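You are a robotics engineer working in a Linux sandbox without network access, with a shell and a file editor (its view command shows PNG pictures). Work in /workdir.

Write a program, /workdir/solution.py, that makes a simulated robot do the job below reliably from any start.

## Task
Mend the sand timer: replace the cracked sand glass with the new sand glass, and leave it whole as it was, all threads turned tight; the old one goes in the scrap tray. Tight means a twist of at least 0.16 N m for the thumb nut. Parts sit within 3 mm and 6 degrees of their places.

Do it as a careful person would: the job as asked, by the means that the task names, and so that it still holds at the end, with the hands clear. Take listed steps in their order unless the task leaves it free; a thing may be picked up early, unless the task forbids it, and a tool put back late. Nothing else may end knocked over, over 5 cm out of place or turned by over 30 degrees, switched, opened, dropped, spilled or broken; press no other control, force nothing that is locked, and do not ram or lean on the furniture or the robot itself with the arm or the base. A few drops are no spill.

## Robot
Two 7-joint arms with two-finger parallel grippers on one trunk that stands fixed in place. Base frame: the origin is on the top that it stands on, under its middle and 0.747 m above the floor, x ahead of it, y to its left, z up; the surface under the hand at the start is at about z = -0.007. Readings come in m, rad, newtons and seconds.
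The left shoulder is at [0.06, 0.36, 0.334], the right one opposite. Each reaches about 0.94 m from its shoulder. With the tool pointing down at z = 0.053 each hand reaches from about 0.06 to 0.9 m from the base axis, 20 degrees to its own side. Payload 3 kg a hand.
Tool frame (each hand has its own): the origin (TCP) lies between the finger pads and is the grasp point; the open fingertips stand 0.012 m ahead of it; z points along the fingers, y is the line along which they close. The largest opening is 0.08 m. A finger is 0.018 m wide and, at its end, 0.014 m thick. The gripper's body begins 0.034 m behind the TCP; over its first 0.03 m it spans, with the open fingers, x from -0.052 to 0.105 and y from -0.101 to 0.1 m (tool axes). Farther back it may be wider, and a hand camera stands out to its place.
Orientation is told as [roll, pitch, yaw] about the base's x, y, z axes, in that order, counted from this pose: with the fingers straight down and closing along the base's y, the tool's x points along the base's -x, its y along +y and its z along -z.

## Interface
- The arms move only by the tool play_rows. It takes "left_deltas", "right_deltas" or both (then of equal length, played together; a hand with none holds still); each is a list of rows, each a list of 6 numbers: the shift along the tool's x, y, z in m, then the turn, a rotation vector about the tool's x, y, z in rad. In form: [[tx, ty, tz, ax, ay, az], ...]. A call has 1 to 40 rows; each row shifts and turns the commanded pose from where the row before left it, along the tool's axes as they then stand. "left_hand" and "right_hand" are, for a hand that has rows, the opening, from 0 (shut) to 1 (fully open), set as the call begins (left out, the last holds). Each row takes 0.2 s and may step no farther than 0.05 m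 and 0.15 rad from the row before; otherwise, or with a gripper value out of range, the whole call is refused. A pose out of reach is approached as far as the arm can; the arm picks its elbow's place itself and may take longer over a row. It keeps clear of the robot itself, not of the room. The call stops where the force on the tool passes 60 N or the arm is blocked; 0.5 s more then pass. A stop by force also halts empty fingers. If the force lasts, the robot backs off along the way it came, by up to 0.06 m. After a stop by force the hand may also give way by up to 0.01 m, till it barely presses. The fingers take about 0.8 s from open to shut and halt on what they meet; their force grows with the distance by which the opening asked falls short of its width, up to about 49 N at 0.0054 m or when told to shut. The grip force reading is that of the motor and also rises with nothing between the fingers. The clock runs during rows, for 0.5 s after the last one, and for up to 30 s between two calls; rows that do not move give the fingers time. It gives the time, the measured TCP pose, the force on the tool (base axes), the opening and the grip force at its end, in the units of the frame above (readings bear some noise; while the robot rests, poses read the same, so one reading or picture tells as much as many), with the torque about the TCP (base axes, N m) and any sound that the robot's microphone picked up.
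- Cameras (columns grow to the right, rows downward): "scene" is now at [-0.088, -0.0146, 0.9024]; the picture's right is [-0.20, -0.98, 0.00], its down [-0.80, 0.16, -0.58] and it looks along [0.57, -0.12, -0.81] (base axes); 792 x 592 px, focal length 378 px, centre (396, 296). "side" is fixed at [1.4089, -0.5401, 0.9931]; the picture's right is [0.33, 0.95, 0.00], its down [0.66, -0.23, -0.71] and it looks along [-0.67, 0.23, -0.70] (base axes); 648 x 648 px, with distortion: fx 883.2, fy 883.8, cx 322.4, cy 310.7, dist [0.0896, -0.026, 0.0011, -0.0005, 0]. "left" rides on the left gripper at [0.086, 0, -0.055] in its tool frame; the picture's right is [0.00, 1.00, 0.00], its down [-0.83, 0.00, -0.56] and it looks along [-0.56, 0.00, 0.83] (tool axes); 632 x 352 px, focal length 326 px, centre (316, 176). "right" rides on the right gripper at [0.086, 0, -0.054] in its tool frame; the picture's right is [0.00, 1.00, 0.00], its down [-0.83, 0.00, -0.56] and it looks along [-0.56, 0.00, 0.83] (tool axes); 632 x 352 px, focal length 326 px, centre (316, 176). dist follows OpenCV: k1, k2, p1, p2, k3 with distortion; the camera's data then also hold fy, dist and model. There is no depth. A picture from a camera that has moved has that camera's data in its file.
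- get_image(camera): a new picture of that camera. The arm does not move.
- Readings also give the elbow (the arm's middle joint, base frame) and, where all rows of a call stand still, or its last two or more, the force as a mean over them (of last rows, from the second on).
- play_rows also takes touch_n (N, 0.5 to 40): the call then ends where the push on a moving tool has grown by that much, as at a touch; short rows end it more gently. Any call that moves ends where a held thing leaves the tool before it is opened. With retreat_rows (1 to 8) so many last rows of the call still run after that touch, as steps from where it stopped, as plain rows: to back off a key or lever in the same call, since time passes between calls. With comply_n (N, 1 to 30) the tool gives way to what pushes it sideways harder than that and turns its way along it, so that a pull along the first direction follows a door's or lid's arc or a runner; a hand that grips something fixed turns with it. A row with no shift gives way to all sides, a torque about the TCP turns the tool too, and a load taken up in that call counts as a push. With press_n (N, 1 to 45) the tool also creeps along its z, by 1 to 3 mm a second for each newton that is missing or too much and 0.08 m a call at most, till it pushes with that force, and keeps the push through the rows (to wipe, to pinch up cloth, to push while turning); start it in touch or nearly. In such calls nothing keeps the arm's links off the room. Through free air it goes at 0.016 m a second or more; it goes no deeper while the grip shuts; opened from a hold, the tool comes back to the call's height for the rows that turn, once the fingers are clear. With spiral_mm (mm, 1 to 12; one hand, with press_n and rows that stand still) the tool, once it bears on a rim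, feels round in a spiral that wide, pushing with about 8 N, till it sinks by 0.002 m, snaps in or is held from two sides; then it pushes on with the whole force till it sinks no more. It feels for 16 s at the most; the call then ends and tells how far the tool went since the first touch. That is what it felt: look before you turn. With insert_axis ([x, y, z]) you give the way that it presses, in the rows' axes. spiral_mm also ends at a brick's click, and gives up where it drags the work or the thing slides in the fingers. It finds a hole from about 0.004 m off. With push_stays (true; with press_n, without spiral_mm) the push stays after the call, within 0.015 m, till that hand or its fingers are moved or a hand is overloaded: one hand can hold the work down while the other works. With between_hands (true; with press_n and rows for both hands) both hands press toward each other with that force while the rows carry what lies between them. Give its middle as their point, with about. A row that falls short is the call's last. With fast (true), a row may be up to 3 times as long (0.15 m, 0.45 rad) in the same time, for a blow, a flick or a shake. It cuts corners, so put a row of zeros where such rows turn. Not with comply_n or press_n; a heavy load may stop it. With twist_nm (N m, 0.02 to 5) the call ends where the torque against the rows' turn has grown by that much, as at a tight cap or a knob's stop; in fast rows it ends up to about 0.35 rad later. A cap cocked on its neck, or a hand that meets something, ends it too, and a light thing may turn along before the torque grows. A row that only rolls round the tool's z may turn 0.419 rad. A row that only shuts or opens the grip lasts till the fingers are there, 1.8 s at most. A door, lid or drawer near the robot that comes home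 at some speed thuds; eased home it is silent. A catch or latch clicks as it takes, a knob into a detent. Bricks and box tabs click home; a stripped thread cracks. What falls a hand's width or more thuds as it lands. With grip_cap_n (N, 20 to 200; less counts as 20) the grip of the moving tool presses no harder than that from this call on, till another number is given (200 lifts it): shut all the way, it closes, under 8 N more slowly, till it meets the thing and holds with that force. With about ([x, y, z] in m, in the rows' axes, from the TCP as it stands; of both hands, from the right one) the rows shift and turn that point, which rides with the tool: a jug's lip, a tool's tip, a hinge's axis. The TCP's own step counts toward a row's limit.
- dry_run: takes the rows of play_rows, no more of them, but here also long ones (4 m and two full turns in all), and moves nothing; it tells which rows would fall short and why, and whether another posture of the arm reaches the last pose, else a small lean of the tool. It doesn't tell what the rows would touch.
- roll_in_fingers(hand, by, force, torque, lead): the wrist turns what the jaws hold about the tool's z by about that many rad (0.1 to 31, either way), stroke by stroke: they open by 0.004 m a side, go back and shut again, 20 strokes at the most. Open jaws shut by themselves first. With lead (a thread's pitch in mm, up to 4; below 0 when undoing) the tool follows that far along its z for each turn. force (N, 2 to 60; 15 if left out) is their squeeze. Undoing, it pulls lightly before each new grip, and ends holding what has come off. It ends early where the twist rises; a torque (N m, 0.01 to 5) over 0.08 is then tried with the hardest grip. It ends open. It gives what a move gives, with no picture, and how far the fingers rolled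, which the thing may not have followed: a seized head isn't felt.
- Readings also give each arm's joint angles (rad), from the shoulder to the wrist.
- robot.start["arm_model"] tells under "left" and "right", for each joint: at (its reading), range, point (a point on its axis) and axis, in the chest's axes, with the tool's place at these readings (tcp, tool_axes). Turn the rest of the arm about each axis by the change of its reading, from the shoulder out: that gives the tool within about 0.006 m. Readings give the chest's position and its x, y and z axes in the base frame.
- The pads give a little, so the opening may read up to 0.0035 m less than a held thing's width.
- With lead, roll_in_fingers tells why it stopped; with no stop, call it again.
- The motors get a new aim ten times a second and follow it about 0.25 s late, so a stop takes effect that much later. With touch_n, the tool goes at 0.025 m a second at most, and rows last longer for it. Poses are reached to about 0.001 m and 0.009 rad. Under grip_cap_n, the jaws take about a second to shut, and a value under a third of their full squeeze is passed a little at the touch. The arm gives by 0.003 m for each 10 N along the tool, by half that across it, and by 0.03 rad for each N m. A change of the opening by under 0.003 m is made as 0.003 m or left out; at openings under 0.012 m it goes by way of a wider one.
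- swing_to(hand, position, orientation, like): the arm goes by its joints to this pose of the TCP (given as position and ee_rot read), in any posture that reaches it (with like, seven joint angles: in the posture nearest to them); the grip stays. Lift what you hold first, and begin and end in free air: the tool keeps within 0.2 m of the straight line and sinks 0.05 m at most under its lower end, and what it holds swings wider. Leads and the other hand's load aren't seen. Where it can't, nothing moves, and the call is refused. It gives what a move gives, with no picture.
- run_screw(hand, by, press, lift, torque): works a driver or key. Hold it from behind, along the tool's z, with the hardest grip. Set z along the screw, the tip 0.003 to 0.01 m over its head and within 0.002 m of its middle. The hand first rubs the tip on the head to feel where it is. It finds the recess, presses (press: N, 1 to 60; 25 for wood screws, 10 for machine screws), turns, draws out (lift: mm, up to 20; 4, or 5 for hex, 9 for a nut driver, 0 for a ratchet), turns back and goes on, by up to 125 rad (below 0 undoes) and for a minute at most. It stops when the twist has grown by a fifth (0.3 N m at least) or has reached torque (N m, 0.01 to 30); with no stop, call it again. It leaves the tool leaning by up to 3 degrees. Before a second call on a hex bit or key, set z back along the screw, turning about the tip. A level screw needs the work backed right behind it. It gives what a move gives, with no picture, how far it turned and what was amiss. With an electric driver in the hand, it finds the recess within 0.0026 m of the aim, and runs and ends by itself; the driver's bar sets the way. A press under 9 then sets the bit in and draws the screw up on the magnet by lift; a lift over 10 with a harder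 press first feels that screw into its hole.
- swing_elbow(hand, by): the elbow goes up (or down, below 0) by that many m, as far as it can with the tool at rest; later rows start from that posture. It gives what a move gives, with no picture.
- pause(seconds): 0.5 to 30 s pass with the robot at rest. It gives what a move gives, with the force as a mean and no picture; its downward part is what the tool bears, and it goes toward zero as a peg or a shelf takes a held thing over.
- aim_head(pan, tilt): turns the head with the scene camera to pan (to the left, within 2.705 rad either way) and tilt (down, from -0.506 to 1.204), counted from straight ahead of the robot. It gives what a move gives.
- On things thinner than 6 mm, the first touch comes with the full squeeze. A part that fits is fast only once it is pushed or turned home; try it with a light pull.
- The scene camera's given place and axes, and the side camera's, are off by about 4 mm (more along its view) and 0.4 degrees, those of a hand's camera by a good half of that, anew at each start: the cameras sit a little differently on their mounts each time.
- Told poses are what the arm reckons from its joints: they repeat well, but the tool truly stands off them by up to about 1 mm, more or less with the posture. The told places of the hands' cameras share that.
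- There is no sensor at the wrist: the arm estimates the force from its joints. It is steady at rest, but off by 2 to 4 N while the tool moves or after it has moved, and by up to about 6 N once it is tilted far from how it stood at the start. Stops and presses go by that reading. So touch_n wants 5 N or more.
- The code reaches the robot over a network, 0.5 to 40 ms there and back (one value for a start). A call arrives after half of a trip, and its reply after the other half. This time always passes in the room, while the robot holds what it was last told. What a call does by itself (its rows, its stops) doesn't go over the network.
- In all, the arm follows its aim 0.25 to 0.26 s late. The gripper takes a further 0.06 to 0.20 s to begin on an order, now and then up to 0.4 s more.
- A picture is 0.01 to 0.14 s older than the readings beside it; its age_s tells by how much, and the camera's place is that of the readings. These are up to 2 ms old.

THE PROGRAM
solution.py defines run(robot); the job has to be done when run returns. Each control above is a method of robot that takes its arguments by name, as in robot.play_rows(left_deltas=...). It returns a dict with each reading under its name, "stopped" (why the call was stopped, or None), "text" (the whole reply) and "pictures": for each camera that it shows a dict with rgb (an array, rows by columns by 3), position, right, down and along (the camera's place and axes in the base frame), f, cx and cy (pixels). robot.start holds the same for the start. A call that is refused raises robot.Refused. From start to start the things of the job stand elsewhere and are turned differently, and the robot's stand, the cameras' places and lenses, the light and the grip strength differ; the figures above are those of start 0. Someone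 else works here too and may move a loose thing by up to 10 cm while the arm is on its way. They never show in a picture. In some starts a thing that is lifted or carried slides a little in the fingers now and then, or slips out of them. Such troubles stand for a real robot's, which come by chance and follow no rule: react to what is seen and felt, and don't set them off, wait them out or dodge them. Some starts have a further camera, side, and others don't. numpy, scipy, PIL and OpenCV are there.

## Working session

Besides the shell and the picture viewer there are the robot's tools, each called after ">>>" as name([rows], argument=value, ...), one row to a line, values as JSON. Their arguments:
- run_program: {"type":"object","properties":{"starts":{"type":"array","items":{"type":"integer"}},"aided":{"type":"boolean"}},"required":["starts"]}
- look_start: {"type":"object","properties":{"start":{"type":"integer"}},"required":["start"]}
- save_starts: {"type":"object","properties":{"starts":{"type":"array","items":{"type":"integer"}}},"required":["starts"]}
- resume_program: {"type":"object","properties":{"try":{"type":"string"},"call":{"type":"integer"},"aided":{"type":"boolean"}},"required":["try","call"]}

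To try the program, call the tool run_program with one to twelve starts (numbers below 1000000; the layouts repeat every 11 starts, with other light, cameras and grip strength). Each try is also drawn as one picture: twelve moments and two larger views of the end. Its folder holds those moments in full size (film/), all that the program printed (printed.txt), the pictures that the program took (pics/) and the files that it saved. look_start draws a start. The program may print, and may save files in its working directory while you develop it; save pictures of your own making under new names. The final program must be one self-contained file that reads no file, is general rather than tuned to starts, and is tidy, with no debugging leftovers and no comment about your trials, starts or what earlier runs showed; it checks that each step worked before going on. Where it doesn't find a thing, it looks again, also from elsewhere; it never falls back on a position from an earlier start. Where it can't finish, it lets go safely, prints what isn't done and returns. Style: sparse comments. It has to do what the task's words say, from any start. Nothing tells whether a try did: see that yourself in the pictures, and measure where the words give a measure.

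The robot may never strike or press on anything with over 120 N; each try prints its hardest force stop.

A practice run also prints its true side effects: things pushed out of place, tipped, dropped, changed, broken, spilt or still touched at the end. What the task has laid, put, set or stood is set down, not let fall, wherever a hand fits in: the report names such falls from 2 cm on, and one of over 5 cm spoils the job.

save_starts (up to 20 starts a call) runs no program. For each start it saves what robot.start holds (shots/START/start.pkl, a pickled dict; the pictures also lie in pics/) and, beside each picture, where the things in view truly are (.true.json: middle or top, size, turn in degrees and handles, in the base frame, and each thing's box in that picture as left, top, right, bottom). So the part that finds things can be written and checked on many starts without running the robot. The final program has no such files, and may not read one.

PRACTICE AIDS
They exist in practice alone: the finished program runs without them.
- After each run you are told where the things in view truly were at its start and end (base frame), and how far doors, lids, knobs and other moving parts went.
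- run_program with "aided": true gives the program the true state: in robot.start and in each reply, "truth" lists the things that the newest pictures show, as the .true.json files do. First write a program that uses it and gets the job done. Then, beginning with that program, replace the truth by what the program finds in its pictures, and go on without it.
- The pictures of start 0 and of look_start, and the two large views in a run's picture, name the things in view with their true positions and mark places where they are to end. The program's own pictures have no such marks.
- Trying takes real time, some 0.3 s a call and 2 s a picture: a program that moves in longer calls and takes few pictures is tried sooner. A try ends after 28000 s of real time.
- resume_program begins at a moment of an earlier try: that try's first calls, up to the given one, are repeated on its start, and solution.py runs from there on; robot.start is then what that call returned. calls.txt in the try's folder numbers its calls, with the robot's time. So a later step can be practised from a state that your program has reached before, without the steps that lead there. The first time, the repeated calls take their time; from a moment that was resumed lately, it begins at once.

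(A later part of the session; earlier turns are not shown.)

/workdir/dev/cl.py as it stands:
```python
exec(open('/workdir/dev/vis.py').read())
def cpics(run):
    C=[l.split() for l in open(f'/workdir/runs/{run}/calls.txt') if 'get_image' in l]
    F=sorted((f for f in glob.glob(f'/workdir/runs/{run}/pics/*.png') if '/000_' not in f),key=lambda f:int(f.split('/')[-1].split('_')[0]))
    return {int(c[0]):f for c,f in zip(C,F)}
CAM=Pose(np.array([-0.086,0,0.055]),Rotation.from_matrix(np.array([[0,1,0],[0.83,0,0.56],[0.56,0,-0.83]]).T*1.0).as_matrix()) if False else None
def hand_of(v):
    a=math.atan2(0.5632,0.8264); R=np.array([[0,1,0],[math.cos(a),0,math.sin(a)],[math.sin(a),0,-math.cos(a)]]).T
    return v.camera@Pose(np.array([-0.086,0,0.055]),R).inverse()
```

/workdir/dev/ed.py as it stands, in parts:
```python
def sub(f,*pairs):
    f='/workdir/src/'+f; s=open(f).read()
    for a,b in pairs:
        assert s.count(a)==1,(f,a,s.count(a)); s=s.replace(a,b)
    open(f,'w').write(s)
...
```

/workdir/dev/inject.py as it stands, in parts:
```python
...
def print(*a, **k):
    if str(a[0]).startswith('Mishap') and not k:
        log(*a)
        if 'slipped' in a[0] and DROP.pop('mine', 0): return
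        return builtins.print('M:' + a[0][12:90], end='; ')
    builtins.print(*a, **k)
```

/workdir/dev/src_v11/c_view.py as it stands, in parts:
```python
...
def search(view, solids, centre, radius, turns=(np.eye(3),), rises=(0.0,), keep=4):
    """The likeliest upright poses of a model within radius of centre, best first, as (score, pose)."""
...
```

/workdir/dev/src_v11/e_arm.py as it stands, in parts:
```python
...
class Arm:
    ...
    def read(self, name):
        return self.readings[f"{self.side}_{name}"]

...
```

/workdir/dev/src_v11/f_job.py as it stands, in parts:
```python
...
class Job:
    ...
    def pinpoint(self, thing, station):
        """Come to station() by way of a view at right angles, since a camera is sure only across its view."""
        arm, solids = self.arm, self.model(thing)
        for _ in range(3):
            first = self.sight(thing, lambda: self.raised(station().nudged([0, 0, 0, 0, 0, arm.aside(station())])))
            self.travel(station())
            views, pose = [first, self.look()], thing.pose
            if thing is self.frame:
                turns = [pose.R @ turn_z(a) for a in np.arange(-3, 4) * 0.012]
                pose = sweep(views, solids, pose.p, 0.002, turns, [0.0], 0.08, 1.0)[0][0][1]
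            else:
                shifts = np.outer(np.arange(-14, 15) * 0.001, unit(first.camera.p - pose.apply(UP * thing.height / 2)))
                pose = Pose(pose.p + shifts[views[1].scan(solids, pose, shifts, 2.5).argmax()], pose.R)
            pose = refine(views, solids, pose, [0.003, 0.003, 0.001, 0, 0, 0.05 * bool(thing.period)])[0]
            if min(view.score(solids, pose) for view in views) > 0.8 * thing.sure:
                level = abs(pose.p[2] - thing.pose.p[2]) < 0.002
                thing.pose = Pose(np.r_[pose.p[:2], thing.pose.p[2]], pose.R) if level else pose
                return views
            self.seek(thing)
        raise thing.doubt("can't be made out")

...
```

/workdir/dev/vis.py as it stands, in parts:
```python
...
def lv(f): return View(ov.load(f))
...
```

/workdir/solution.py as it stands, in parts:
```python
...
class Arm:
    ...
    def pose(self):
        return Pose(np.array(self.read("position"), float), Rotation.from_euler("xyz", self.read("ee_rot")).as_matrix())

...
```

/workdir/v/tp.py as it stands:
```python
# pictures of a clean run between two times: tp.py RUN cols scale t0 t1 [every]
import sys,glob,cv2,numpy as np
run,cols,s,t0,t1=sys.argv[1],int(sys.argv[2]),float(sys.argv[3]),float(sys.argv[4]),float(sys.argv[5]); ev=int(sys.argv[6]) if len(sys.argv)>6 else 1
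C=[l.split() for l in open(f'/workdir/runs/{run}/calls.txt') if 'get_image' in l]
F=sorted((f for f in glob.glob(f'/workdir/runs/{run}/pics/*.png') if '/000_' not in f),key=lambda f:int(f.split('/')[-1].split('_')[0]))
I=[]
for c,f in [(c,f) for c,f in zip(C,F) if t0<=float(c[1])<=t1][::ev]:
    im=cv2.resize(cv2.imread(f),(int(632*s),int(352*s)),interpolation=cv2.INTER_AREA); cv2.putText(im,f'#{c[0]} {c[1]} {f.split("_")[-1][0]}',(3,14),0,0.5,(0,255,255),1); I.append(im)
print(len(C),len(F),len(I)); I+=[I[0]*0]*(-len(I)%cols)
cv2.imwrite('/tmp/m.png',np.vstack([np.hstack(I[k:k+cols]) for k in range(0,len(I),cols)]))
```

View /tmp/m.png

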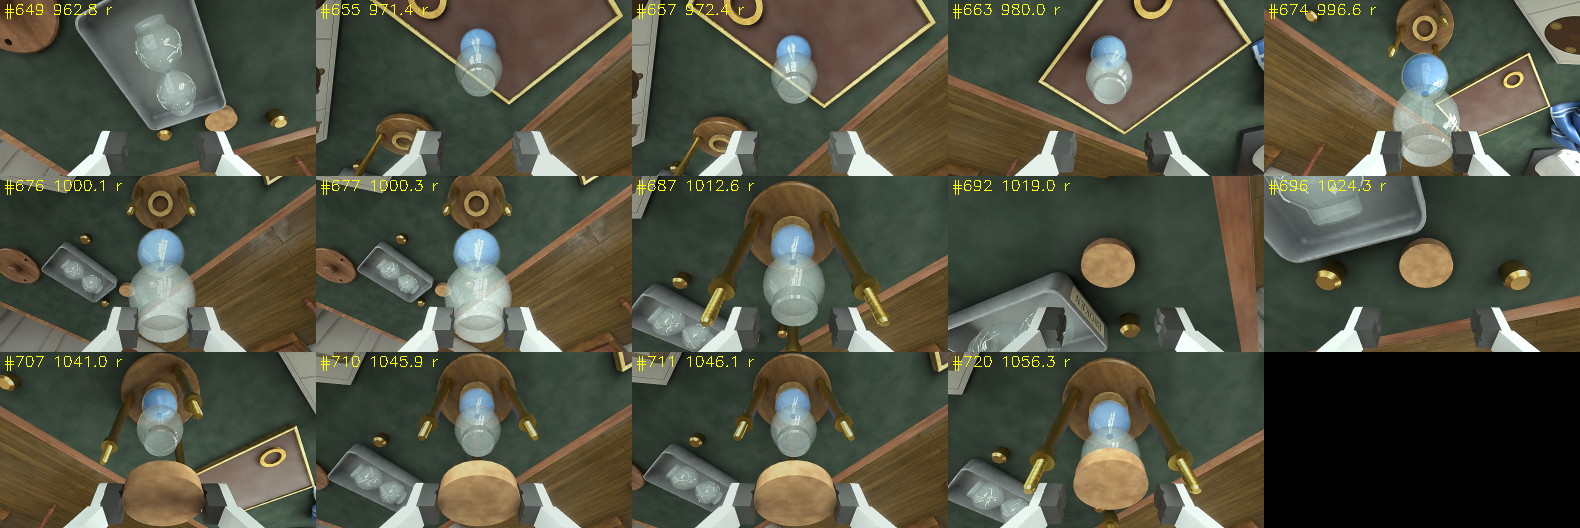

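```bash
cd /workdir; cat > v/stud.py <<'E'
import glob,re,sys
for f in sorted(glob.glob('/workdir/runs/%s/log.txt'%sys.argv[1])):
    L=open(f).read().split('\n'); o=[]
    for i,l in enumerate(L):
        if '> start_nut' in l:
            b='\n'.join(L[i:i+60]); g=re.search(r'= lower .*-> (\S+)',b); h=re.search(r'= gauge -> None held \[\S+,\S+,(\S+?)\].* TRUE \[\S+,\S+,(\S+?)\]',b); e=re.search(r'= pinpoint.*ERR\[\S+,\S+,(\S+?)\]',b); a=re.search(r't\d+ ([lr]) ',b)
            if g and h and e: o.append('%s%.1f(h%.1f f%s)'%(a[1],float(g[1])*1000,float(h[1])-float(h[2]),e[1]))
    if o: print(f.split('/')[-2][-2:],*o)
E
python v/stud.py '05[25]*'; grep -c . runs/056_start101/calls.txt; cd v; python tp.py 056_start101 5 0.5 1040 1110
```

```text
55 r2.9(h0.4 f0.1) r3.6(h1.2 f0.1) r3.1(h0.8 f0.1)
56 r3.1(h-0.2 f-0.7) r2.7(h0.4 f-0.7) r3.4(h0.5 f-0.7)
57 r3.1(h0.3 f-0.3) r2.9(h1.1 f-0.3) r3.3(h1.0 f-0.3)
58 r3.3(h0.6 f-0.1) r3.4(h0.7 f-0.1) r3.4(h0.2 f-0.1)
59 r3.1(h0.9 f0.5) r3.3(h1.0 f0.5) r3.1(h1.5 f0.5)
60 r3.1(h0.1 f-0.7) r3.3(h1.3 f-0.7) r3.4(h0.2 f-0.7)
61 r3.3(h0.5 f0.1) r3.0(h0.6 f0.1) r2.6(h0.3 f0.1)
62 l2.4(h-0.3 f-0.7) l2.8(h0.2 f-0.7) l3.0(h0.6 f-0.7)
63 r3.5(h0.2 f-0.2) r3.3(h0.2 f-0.2) r2.8(h0.5 f-0.2)
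64 r3.0(h-0.6 f-1.1) r3.0(h0.4 f-1.1) l2.5(h-1.0 f-1.1)
65 r3.0(h0.2 f0.0) r3.3(h0.7 f0.0) r2.9(h0.0 f0.0)
66 r3.6(h0.7 f0.1) r3.0(h0.3 f0.1) r3.8(h0.8 f0.1)
79 r3.2(h0.5 f-0.2) r3.3(h0.3 f-0.2) r3.5(h0.6 f-0.2)
81 r3.6(h0.7 f0.4) l3.5(h1.0 f0.4) r2.3(h-0.1 f0.4)
82 r3.4(h0.9 f-0.6) r3.5(h1.0 f-0.6) r3.6(h0.8 f-0.6)
83 r3.3(h0.3 f-0.2) r3.7(h0.4 f-0.2) r3.5(h0.3 f-0.2)
88 r3.1(h0.4 f0.3) r6.2(h0.7 f0.3) r6.4(h0.2 f0.3)
1358
215 215 9
```

View /tmp/m.png

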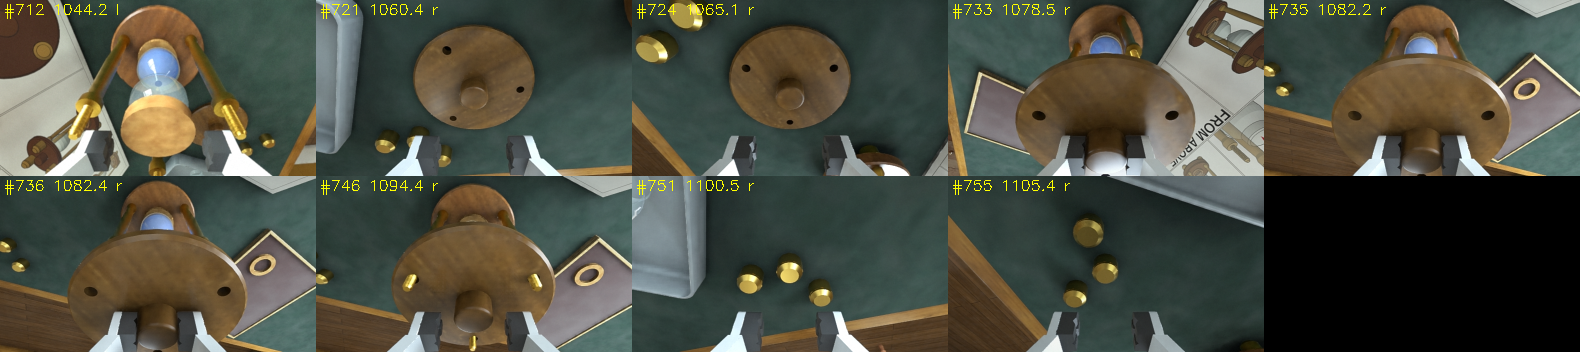

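```bash
cd /workdir; export OMP_NUM_THREADS=1 OPENBLAS_NUM_THREADS=1; cat > /tmp/a.py <<'E'
exec(open('/workdir/dev/cl.py').read())
for run in ('056_start101','056_start90'):
  P=cpics(run); o=[]
  for n in P:
    if 'scene' in P[n]: continue
    h=hand_of(lv(P[n]))
    if n<70 or 640<n<860: o.append('%d%s:%.1f'%(n,P[n].split('_')[-1][0],h.p[2]*1000))
  print(run,*o)
E
python /tmp/a.py; sed -n 762,800p runs/056_start101/calls.txt | sed 's/ s play_rows//' | tr '\n' ';'
```

```text
056_start101 9r:340.0 12r:244.8 14r:245.4 16r:245.5 30l:335.3 34l:240.4 36l:240.5 38l:240.1 43l:218.5 45l:218.2 53l:171.5 60l:217.4 65l:217.5 642r:128.5 648r:127.7 658l:181.2 660l:181.2 669l:308.9 671l:309.4 672l:309.3 682l:155.5 687l:70.0 690l:69.7 699l:206.9 701l:206.7 702l:206.7 712l:160.5 721r:77.2 724r:77.1 733r:214.6 735r:214.4 736r:214.5 746r:179.6 751r:69.8 755r:69.7 765r:207.9 768r:207.9 769r:208.0 777r:207.9 779r:207.6 781r:208.5 782r:208.4 791r:176.1 793r:176.3 800r:177.1 802r:175.2 809r:175.8 811r:173.5 818r:175.1 820r:173.0 827r:174.4 829r:172.5 836r:173.8 838r:171.4 845r:172.7 847r:171.9 855r:70.0 858r:70.3
056_start90 9r:337.4 12r:243.3 14r:242.7 16r:242.7 30l:335.5 34l:239.7 36l:241.0 38l:239.7 43l:218.5 45l:218.6 53l:171.2 59l:217.5 62l:218.3 647l:309.4 649l:309.4 650l:309.6 659l:156.5 668r:67.4 673r:67.3 683r:202.4 686r:202.3 687r:202.3 697r:157.9 703r:77.1 707r:76.6 717r:213.4 719r:212.8 720r:212.8 729r:180.2 734r:69.5 738r:69.6 747r:206.6 749r:206.6 753r:333.6 756r:206.1 758r:206.8 759r:206.5 767r:174.8 769r:175.8 776r:175.7 778r:173.8 785r:174.4 787r:173.6 794r:174.1 796r:172.0 803r:173.1 805r:171.0 812r:171.8 814r:171.6 821r:171.7 823r:169.7 830r:170.9 832r:168.9 842r:152.4 845r:69.8 854r:206.3 856r:206.3 857r:206.3
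762 1117.6;763 1118.9 s swing_to;764 1119.8;765 1119.9 s get_image;766 1123.6;767 1124.5;768 1124.5 s get_image;769 1124.8 s get_image;770 1126.1;771 1128.0;772 1128.9;773 1129.6;774 1131.5;775 1134.4;776 1135.5;777 1135.5 s get_image;778 1139.5;779 1139.5 s get_image;780 1143.2;781 1143.2 s get_image;782 1143.4 s get_image;783 1144.8;784 1145.7;785 1147.6;786 1148.5;787 1149.4;788 1152.5;789 1153.4;790 1155.2;791 1155.2 s get_image;792 1158.4;793 1158.4 s get_image;794 1160.6;795 1161.5;796 1162.4;797 1165.5;798 1166.5;799 1167.8;800 1167.8 s get_image;
```

```bash
cd /workdir; cp solution.py dev/solution_056.py; python - <<'E'
exec(open('/workdir/dev/ed.py').read())
sub('f_job.py',("                level = abs(pose.p[2] - thing.pose.p[2]) < 0.002\n","                level = thing is self.frame or abs(pose.p[2] - thing.pose.p[2]) < 0.002\n"))
E
cat > dev/x_head.py <<'E'
import numpy as np
Z=[0]*6
class X:
    def __init__(s,r,h): s.r,s.h=r,h; s.show('start',r.start)
    def show(s,tag,o):
        h=s.h; print(tag,'t%.1f'%o['time_s'],np.round(np.array(o[h+'_position'])*1000,1),'F',o[h+'_ft_force'],'T',o[h+'_ft_torque'],'o%.1f g%.0f'%(o[h+'_opening']*1000,o[h+'_gripper_force']),str(o.get('stopped') or '')[:40],'thud'*('thud' in o['text']))
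    def go(s,tag,rows,mm=None,pic=True,**k):
        if mm is not None: k[s.h+'_hand']=mm/80
        o=s.r.play_rows(**{s.h+'_deltas':rows},**k); s.show(tag,o)
        if pic: s.r.get_image(camera=s.h)
        return o
def dz(mm,n=1): return [[0,0,-mm/1000/n,0,0,0]]*n+[Z]
E
cat dev/x_head.py - > solution.py <<'E'
def run(robot):
    x=X(robot,'left'); robot.get_image(camera='left')
    x.go('open',[Z],44); x.go('wait',[Z]*3); x.go('dip',dz(-1)); 
    for k in range(4): x.go('lift',dz(3.25))
E
```

```text
(no output)
```

>>> resume_program(try="056_start97", call=652)

```text
start 97: the program ran to its end; ended at 987 s after 15 calls; force stops 0; side effects: none; picture: runs/057_start97/film.png
truly, at the start (base frame, m): timer frame middle [0.448, -0.053, 0.076], turned 48.0 degrees; new sand glass middle [0.372, 0.283, 0.057], turned 82.0 degrees; top plate middle [0.448, -0.053, 0.154], turned 48.0 degrees; thumb nut middle [0.415, -0.023, 0.161], turned 48.0 degrees; thumb nut middle [0.439, -0.097, 0.161], turned 48.0 degrees; thumb nut middle [0.491, -0.039, 0.161], turned 48.0 degrees; cracked sand glass middle [0.448, -0.053, 0.079], turned 48.0 degrees; scrap tray top [0.517, -0.245, -0.005], turned 63.0 degrees; scrap tray middle [0.517, -0.245, 0.006], turned 63.0 degrees
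truly, at the end (base frame, m): timer frame middle [0.436, -0.065, 0.076], turned 25.0 degrees; new sand glass middle [0.417, -0.072, 0.048], turned 38.0 degrees; cork cup middle [0.5, 0.181, -0.004], turned 17.0 degrees; top plate middle [0.42, -0.359, 0.004], turned -68.0 degrees; thumb nut middle [0.561, 0.122, 0.001], turned -153.0 degrees; thumb nut middle [0.54, -0.36, 0.001], turned -150.0 degrees; thumb nut middle [0.44, 0.202, 0.001], turned -133.0 degrees; cracked sand glass middle [0.517, -0.245, 0.053], turned -60.0 degrees; scrap tray top [0.517, -0.245, -0.005], turned 63.0 degrees; timer leaflet middle [0.211, -0.028, 0.123], turned 93.0 degrees; scrap tray middle [0.517, -0.245, 0.006], turned 63.0 degrees; spares board middle [0.387, 0.347, -0.002], turned 84.0 degrees
start t979.4 [441.2 -68.  139. ] F [-0.4, 0.5, -0.5] T [0.07, 0.13, -0.16] o29.5 g43 stopped in row 4 (left hand): the force  
open t980.4 [441.4 -68.1 139.2] F [0.5, 0.1, -0.5] T [0.02, 0.02, -0.1] o44.3 g0  
wait t981.5 [441.3 -68.1 139.2] F [0.6, -0.1, -0.4] T [0.02, 0.02, -0.09] o44.3 g0  
dip t982.5 [441.5 -68.2 139.2] F [0.0, 0.3, 1.9] T [0.04, 0.06, -0.1] o44.5 g0  
lift t983.5 [441.6 -68.1 140.5] F [0.6, 0.2, -2.3] T [-0.01, -0.08, -0.14] o44.3 g0  
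lift t984.5 [441.7 -68.6 144. ] F [0.2, 0.2, -2.9] T [-0.01, -0.15, -0.19] o44.3 g0  
lift t985.5 [441.6 -68.2 147.7] F [-0.8, 0.8, -1.3] T [0.05, -0.14, -0.07] o44.5 g0  
lift t986.5 [442.1 -68.1 150.7] F [-0.1, 1.0, -1.4] T [0.05, 0.06, -0.01] o44.5 g0
```

```bash
cd /workdir; cat > v/xp.py <<'E'
import sys,glob,cv2,numpy as np
F=sorted((f for f in glob.glob(f'/workdir/runs/{sys.argv[1]}*/pics/*.png') if '/000_' not in f),key=lambda f:int(f.split('/')[-1].split('_')[0]))[-int(sys.argv[2]):]
cols=int(sys.argv[3]); s=float(sys.argv[4]) if len(sys.argv)>4 else 1.4
I=[cv2.resize(cv2.imread(f)[:,176:456],None,fx=s,fy=s,interpolation=cv2.INTER_CUBIC) for f in F]; I+=[I[0]*0]*(-len(I)%cols)
cv2.imwrite('/tmp/m.png',np.vstack([np.hstack(I[k:k+cols]) for k in range(0,len(I),cols)]))
E
python v/xp.py 057 8 4
```

```text
(no output)
```

View /tmp/m.png

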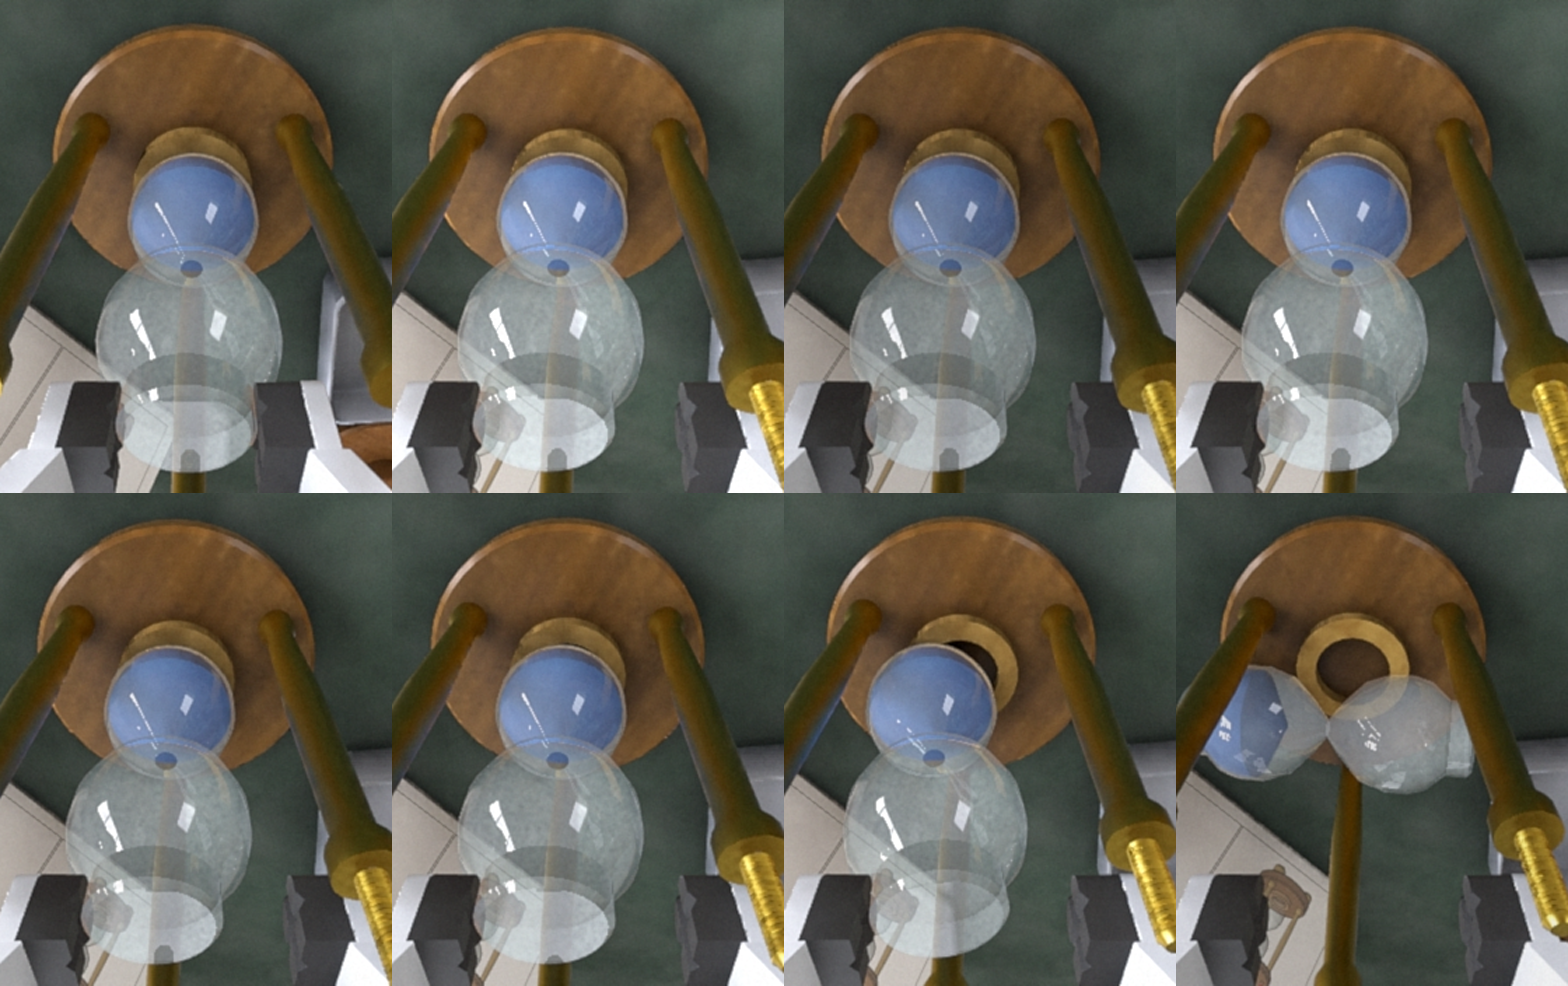

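```bash
cd /workdir; cat dev/x_head.py - > solution.py <<'E'
def run(robot):
    x=X(robot,'left')
    x.go('open',[Z],36)
    for k in range(5):
        x.go('shut',[Z],29,False); x.go('open',[Z],36)
    for k in range(6):
        x.go('shut',[Z],0,False); x.go('open',[Z],36)
E
```

```text
(no output)
```

>>> resume_program(try="056_start97", call=652)

```text
start 97: the program ran to its end; ended at 1005 s after 35 calls; force stops 0; side effects: timer glass is still touched; picture: runs/058_start97/film.png
truly, at the start (base frame, m): timer frame middle [0.448, -0.053, 0.076], turned 48.0 degrees; new sand glass middle [0.372, 0.283, 0.057], turned 82.0 degrees; top plate middle [0.448, -0.053, 0.154], turned 48.0 degrees; thumb nut middle [0.415, -0.023, 0.161], turned 48.0 degrees; thumb nut middle [0.439, -0.097, 0.161], turned 48.0 degrees; thumb nut middle [0.491, -0.039, 0.161], turned 48.0 degrees; cracked sand glass middle [0.448, -0.053, 0.079], turned 48.0 degrees; scrap tray top [0.517, -0.245, -0.005], turned 63.0 degrees; scrap tray middle [0.517, -0.245, 0.006], turned 63.0 degrees
truly, at the end (base frame, m): timer frame middle [0.436, -0.064, 0.076], turned 26.0 degrees; new sand glass middle [0.438, -0.065, 0.079], turned 8.0 degrees; cork cup middle [0.5, 0.181, -0.004], turned 17.0 degrees; top plate middle [0.42, -0.359, 0.004], turned -68.0 degrees; thumb nut middle [0.561, 0.122, 0.001], turned -153.0 degrees; thumb nut middle [0.54, -0.36, 0.001], turned -150.0 degrees; thumb nut middle [0.44, 0.202, 0.001], turned -133.0 degrees; cracked sand glass middle [0.517, -0.245, 0.053], turned -60.0 degrees; scrap tray top [0.517, -0.245, -0.005], turned 63.0 degrees; timer leaflet middle [0.211, -0.028, 0.123], turned 93.0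 degrees; scrap tray middle [0.517, -0.245, 0.006], turned 63.0 degrees; spares board middle [0.387, 0.347, -0.002], turned 84.0 degrees
start t979.4 [441.2 -68.  139. ] F [-0.4, 0.5, -0.5] T [0.07, 0.13, -0.16] o29.5 g43 stopped in row 4 (left hand): the force  
open t980.3 [441.4 -68.1 139.1] F [0.4, 0.0, -0.5] T [-0.1, -0.01, -0.08] o36.3 g0  
shut t981.5 [441.3 -68.1 139.3] F [-0.3, 0.3, -0.8] T [-0.09, 0.06, -0.09] o29.6 g16  
open t982.9 [441.3 -68.1 139.4] F [0.7, 0.2, -1.2] T [0.09, 0.03, -0.09] o35.5 g0  
shut t984.1 [441.4 -68.4 140. ] F [0.1, 1.0, 2.0] T [0.1, 0.13, -0.05] o29.6 g16  
open t985.0 [441.4 -68.4 139.5] F [0.6, 0.6, 1.2] T [0.08, 0.1, -0.05] o35.7 g0  
shut t986.2 [441.1 -68.2 139.9] F [0.5, 0.0, 1.5] T [0.19, 0.08, 0.0] o29.6 g17  
open t987.2 [441.1 -68.3 139.4] F [0.9, 0.6, 0.8] T [0.13, 0.13, 0.05] o35.5 g0  
shut t988.4 [441.1 -68.3 140.1] F [0.2, 0.2, 2.2] T [0.14, 0.11, -0.01] o29.5 g22  
open t989.3 [441.1 -68.1 139.3] F [0.4, -0.4, 1.0] T [0.18, 0.09, -0.02] o35.5 g0  
shut t990.5 [441.5 -68.4 140.1] F [0.5, -0.3, 2.5] T [0.17, 0.18, -0.03] o29.6 g16  
open t991.9 [441.2 -68.3 139.6] F [0.7, -0.2, 0.7] T [0.17, 0.16, 0.0] o35.5 g0  
shut t992.9 [441.3 -68.4 140.2] F [0.9, 0.0, 1.7] T [0.05, 0.12, -0.06] o29.3 g43  
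open t994.3 [441.1 -68.1 139.3] F [1.3, 0.8, 0.5] T [0.06, 0.18, -0.02] o36.3 g0  
shut t995.7 [441.2 -68.2 140.1] F [0.4, 1.0, 2.0] T [0.0, 0.03, 0.04] o29.3 g43  
open t996.7 [441.2 -68.1 139.6] F [0.6, 1.8, 1.5] T [0.0, 0.08, 0.06] o36.3 g0  
shut t997.6 [441.3 -68.2 140.4] F [0.4, 1.4, 2.2] T [0.03, 0.04, 0.07] o29.3 g43  
open t998.6 [441.2 -68.1 139.7] F [0.3, 1.0, 1.4] T [0.11, 0.05, 0.12] o36.3 g0  
shut t999.6 [441.3 -68.5 140.6] F [0.1, 1.3, 4.6] T [0.05, 0.04, 0.05] o29.3 g43  
open t1001.4 [441.3 -68.4 140.5] F [0.5, 1.3, -0.4] T [0.02, 0.01, 0.04] o36.3 g0  
shut t1002.4 [441.3 -68.4 140.6] F [0.4, 1.4, 0.1] T [0.03, 0.0, 0.03] o29.3 g43  
open t1003.4 [441.3 -68.3 140.4] F [0.8, 1.4, -0.9] T [0.02, 0.02, 0.02] o36.3 g0  
shut t1004.3 [441.5 -68.6 140.6] F [0.7, 1.0, 1.2] T [-0.05, 0.0, -0.03] o29.3 g43  
open t1005.3 [441.4 -68.6 140.5] F [0.2, 1.3, -0.4] T [0.01, 0.03, -0.01] o36.5 g0
```

```bash
cd /workdir; python v/xp.py 058 12 6 1.0
```

```text
(no output)
```

View /tmp/m.png

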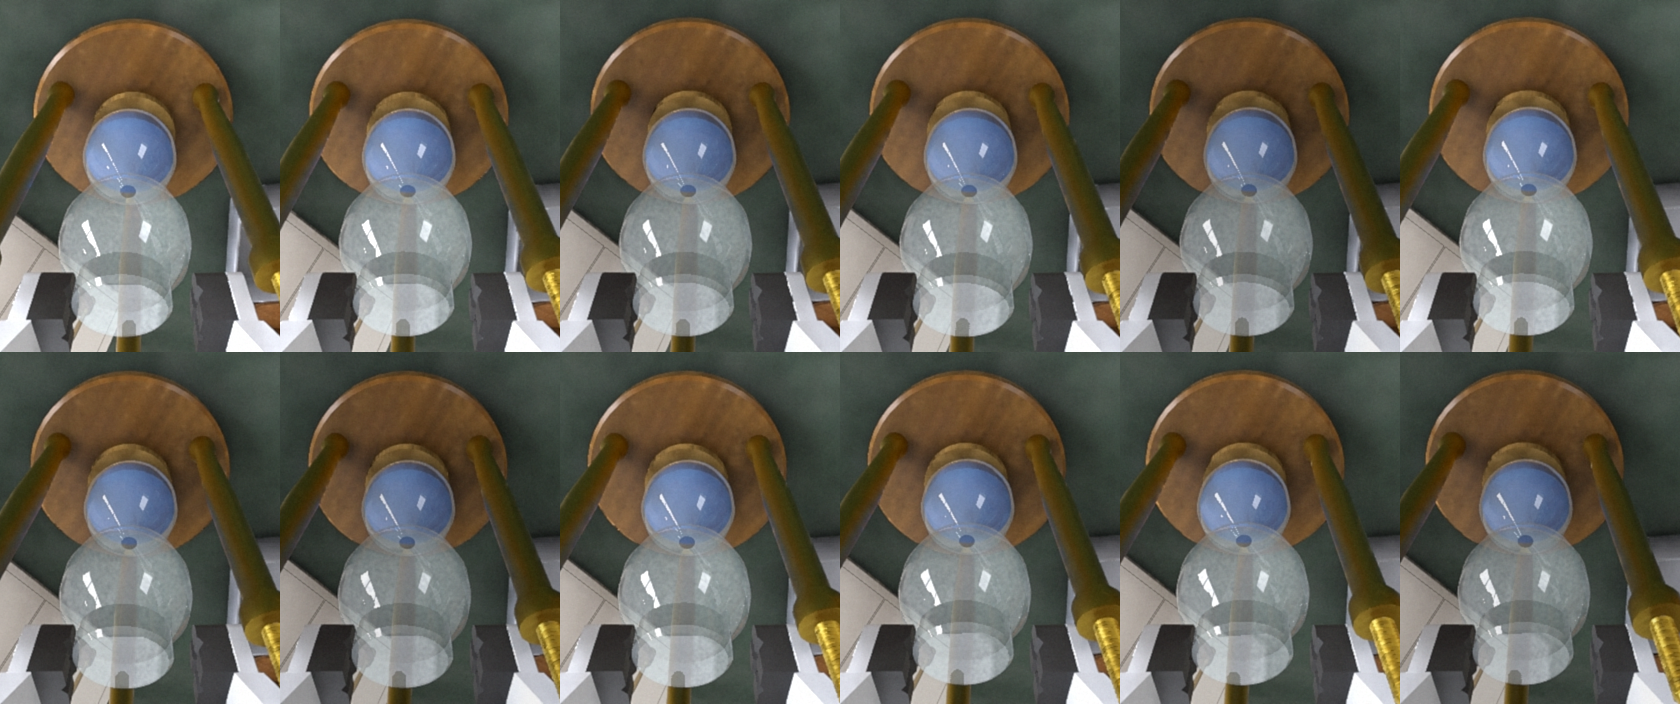

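```bash
cd /workdir; cat dev/x_head.py - > solution.py <<'E'
def run(robot):
    x=X(robot,'left')
    x.go('open',[Z],34,False)
    for k in range(6):
        x.go('dip',dz(-1),None,False); x.go('open',[Z],40); robot.play_rows(left_deltas=[Z],left_hand=34/80)
E
```

```text
(no output)
```

>>> resume_program(try="056_start97", call=652)

```text
start 97: the program ran to its end; ended at 1000 s after 25 calls; force stops 0; side effects: timer glass is still touched; picture: runs/059_start97/film.png
truly, at the start (base frame, m): timer frame middle [0.448, -0.053, 0.076], turned 48.0 degrees; new sand glass middle [0.372, 0.283, 0.057], turned 82.0 degrees; top plate middle [0.448, -0.053, 0.154], turned 48.0 degrees; thumb nut middle [0.415, -0.023, 0.161], turned 48.0 degrees; thumb nut middle [0.439, -0.097, 0.161], turned 48.0 degrees; thumb nut middle [0.491, -0.039, 0.161], turned 48.0 degrees; cracked sand glass middle [0.448, -0.053, 0.079], turned 48.0 degrees; scrap tray top [0.517, -0.245, -0.005], turned 63.0 degrees; scrap tray middle [0.517, -0.245, 0.006], turned 63.0 degrees
truly, at the end (base frame, m): timer frame middle [0.438, -0.066, 0.076], turned 25.0 degrees; new sand glass middle [0.439, -0.067, 0.079], turned -2.0 degrees; cork cup middle [0.5, 0.181, -0.004], turned 17.0 degrees; top plate middle [0.42, -0.359, 0.004], turned -68.0 degrees; thumb nut middle [0.561, 0.122, 0.001], turned -153.0 degrees; thumb nut middle [0.54, -0.36, 0.001], turned -150.0 degrees; thumb nut middle [0.44, 0.202, 0.001], turned -133.0 degrees; cracked sand glass middle [0.517, -0.245, 0.053], turned -60.0 degrees; scrap tray top [0.517, -0.245, -0.005], turned 63.0 degrees; timer leaflet middle [0.211, -0.028, 0.123], turned 93.0 degrees; scrap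 tray middle [0.517, -0.245, 0.006], turned 63.0 degrees; spares board middle [0.387, 0.347, -0.002], turned 84.0 degrees
start t979.4 [441.2 -68.  139. ] F [-0.4, 0.5, -0.5] T [0.07, 0.13, -0.16] o29.5 g43 stopped in row 4 (left hand): the force  
open t980.3 [441.3 -68.1 139.3] F [0.2, 0.4, -0.3] T [-0.07, -0.01, -0.15] o34.4 g0  
dip t981.2 [441.4 -68.2 139.3] F [-0.3, 0.7, 1.5] T [-0.04, 0.01, -0.16] o34.4 g0  
open t982.2 [441.5 -68.3 139.1] F [0.2, 0.1, 1.5] T [0.01, -0.02, -0.11] o40.3 g0  
dip t984.1 [441.4 -68.4 139.1] F [-1.0, 1.2, 4.3] T [0.0, 0.07, -0.15] o34.4 g0  
open t985.5 [441.4 -68.2 139.2] F [-0.1, 0.6, -0.5] T [-0.09, -0.01, -0.17] o40.3 g0  
dip t987.4 [441.6 -68.5 139.4] F [-1.7, 2.0, 5.4] T [-0.04, 0.1, -0.12] o34.6 g1  
open t988.7 [441.6 -68.5 139.4] F [-0.1, 0.2, -1.1] T [-0.04, -0.02, -0.09] o40.3 g0  
dip t990.6 [441.8 -69.  139.5] F [-1.9, 1.8, 7.3] T [0.05, 0.19, -0.14] o34.6 g1  
open t992.0 [441.7 -68.9 139.5] F [0.6, 0.3, -1.2] T [-0.05, 0.02, -0.04] o40.3 g0  
dip t993.9 [441.3 -68.9 139.4] F [-2.1, 2.5, 11.3] T [0.12, 0.14, 0.07] o34.8 g1  
open t995.3 [441.3 -68.9 139.4] F [0.7, 0.5, -1.1] T [0.0, 0.04, -0.01] o40.3 g0  
dip t997.2 [441.5 -68.7 139.6] F [-2.4, 2.3, 11.1] T [0.18, 0.28, -0.04] o34.8 g2  
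open t998.6 [441.4 -68.6 139.6] F [0.9, 0.4, -1.1] T [-0.03, 0.19, -0.13] o40.5 g0
```

```bash
cd /workdir; python v/xp.py 059 6 6 1.0
```

```text
(no output)
```

View /tmp/m.png

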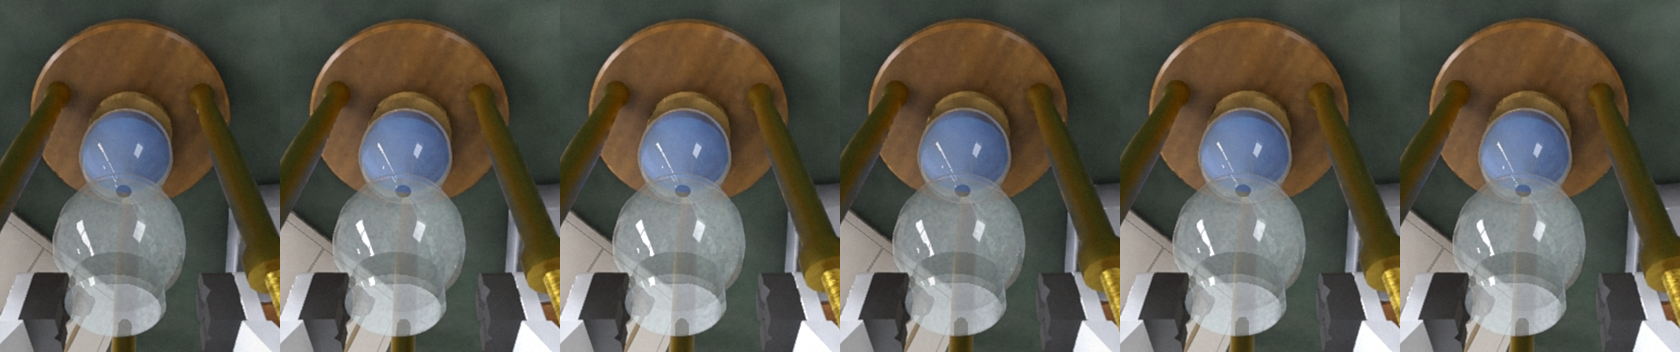

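```bash
cd /workdir; cat dev/x_head.py - > solution.py <<'E'
def run(robot):
    x=X(robot,'left')
    for a in (0.04,0.08,0.14):
        x.go('open',[Z],34,False)
        x.go('dip',dz(-1.5),None,False)
        r=[0,0,0,0,a/2,0]; m=[0,0,0,0,-a/2,0]
        x.go('rock',[r,r,Z],None,True,about=[0,0,0.008])
        x.go('rock',[m,m,m,m,Z,r,r,Z],None,False,about=[0,0,0.008])
        x.go('open',[Z],40)
E
```

```text
(no output)
```

>>> resume_program(try="056_start97", call=652)

```text
start 97: the program ran to its end; ended at 998 s after 21 calls; force stops 0; side effects: none; picture: runs/060_start97/film.png
truly, at the start (base frame, m): timer frame middle [0.448, -0.053, 0.076], turned 48.0 degrees; new sand glass middle [0.372, 0.283, 0.057], turned 82.0 degrees; top plate middle [0.448, -0.053, 0.154], turned 48.0 degrees; thumb nut middle [0.415, -0.023, 0.161], turned 48.0 degrees; thumb nut middle [0.439, -0.097, 0.161], turned 48.0 degrees; thumb nut middle [0.491, -0.039, 0.161], turned 48.0 degrees; cracked sand glass middle [0.448, -0.053, 0.079], turned 48.0 degrees; scrap tray top [0.517, -0.245, -0.005], turned 63.0 degrees; scrap tray middle [0.517, -0.245, 0.006], turned 63.0 degrees
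truly, at the end (base frame, m): timer frame middle [0.44, -0.067, 0.076], turned 26.0 degrees; new sand glass middle [0.441, -0.068, 0.079], turned -3.0 degrees; cork cup middle [0.5, 0.181, -0.004], turned 17.0 degrees; top plate middle [0.42, -0.359, 0.004], turned -68.0 degrees; thumb nut middle [0.561, 0.122, 0.001], turned -153.0 degrees; thumb nut middle [0.54, -0.36, 0.001], turned -150.0 degrees; thumb nut middle [0.44, 0.202, 0.001], turned -133.0 degrees; cracked sand glass middle [0.517, -0.245, 0.053], turned -60.0 degrees; scrap tray top [0.517, -0.245, -0.005], turned 63.0 degrees; timer leaflet middle [0.211, -0.028, 0.123], turned 93.0 degrees; scrap tray middle [0.517, -0.245, 0.006], turned 63.0 degrees; spares board middle [0.387, 0.347, -0.002], turned 84.0 degrees
start t979.4 [441.2 -68.  139. ] F [-0.4, 0.5, -0.5] T [0.07, 0.13, -0.16] o29.5 g43 stopped in row 4 (left hand): the force  
open t980.3 [441.3 -68.1 139.3] F [0.2, 0.4, -0.3] T [-0.07, -0.01, -0.15] o34.4 g0  
dip t981.2 [441.5 -68.3 139.2] F [-0.7, 0.5, 2.9] T [0.0, 0.03, -0.17] o34.4 g0  
rock t982.4 [441.6 -68.6 137.4] F [0.2, 0.9, -1.1] T [0.07, -0.02, 0.01] o34.4 g0  
rock t984.6 [441.3 -67.7 137.3] F [-0.2, 0.7, -0.6] T [0.07, -0.07, -0.12] o34.4 g0  
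open t985.5 [441.3 -67.7 137.2] F [-0.3, 0.7, -0.9] T [0.09, -0.07, -0.12] o40.5 g0  
open t986.5 [441.3 -67.7 137.2] F [-0.1, 0.7, -0.9] T [0.07, -0.07, -0.11] o34.4 g0  
dip t987.4 [441.4 -67.7 136.2] F [0.3, 0.1, -1.1] T [0.14, 0.01, -0.13] o34.4 g0  
rock t988.6 [441.  -68.3 136.4] F [1.2, 2.1, -1.4] T [-0.14, 0.2, 0.06] o34.4 g0  
rock t990.8 [441.5 -68.  136.3] F [0.2, 0.2, 0.0] T [0.1, 0.02, -0.09] o34.4 g0  
open t991.7 [441.6 -68.  136.2] F [0.4, 0.3, -0.3] T [0.1, 0.01, -0.09] o40.5 g0  
open t992.5 [441.5 -68.  136.2] F [0.3, 0.4, -0.1] T [0.07, 0.03, -0.08] o34.4 g0  
dip t993.4 [441.7 -68.2 136.2] F [-0.6, 1.2, 4.1] T [0.15, 0.1, -0.1] o34.6 g0  
rock t994.6 [440.5 -68.9 135.2] F [0.6, 0.6, 1.1] T [0.03, 0.09, -0.03] o34.4 g0  
rock t996.8 [441.3 -68.3 135.3] F [-0.1, 1.0, 3.0] T [0.06, 0.16, -0.04] o34.6 g0  
open t997.7 [441.1 -68.3 134.1] F [0.7, 0.8, -0.2] T [0.09, 0.05, -0.05] o40.5 g0
```

```bash
cd /workdir; python v/xp.py 060 6 6 1.0
```

```text
(no output)
```

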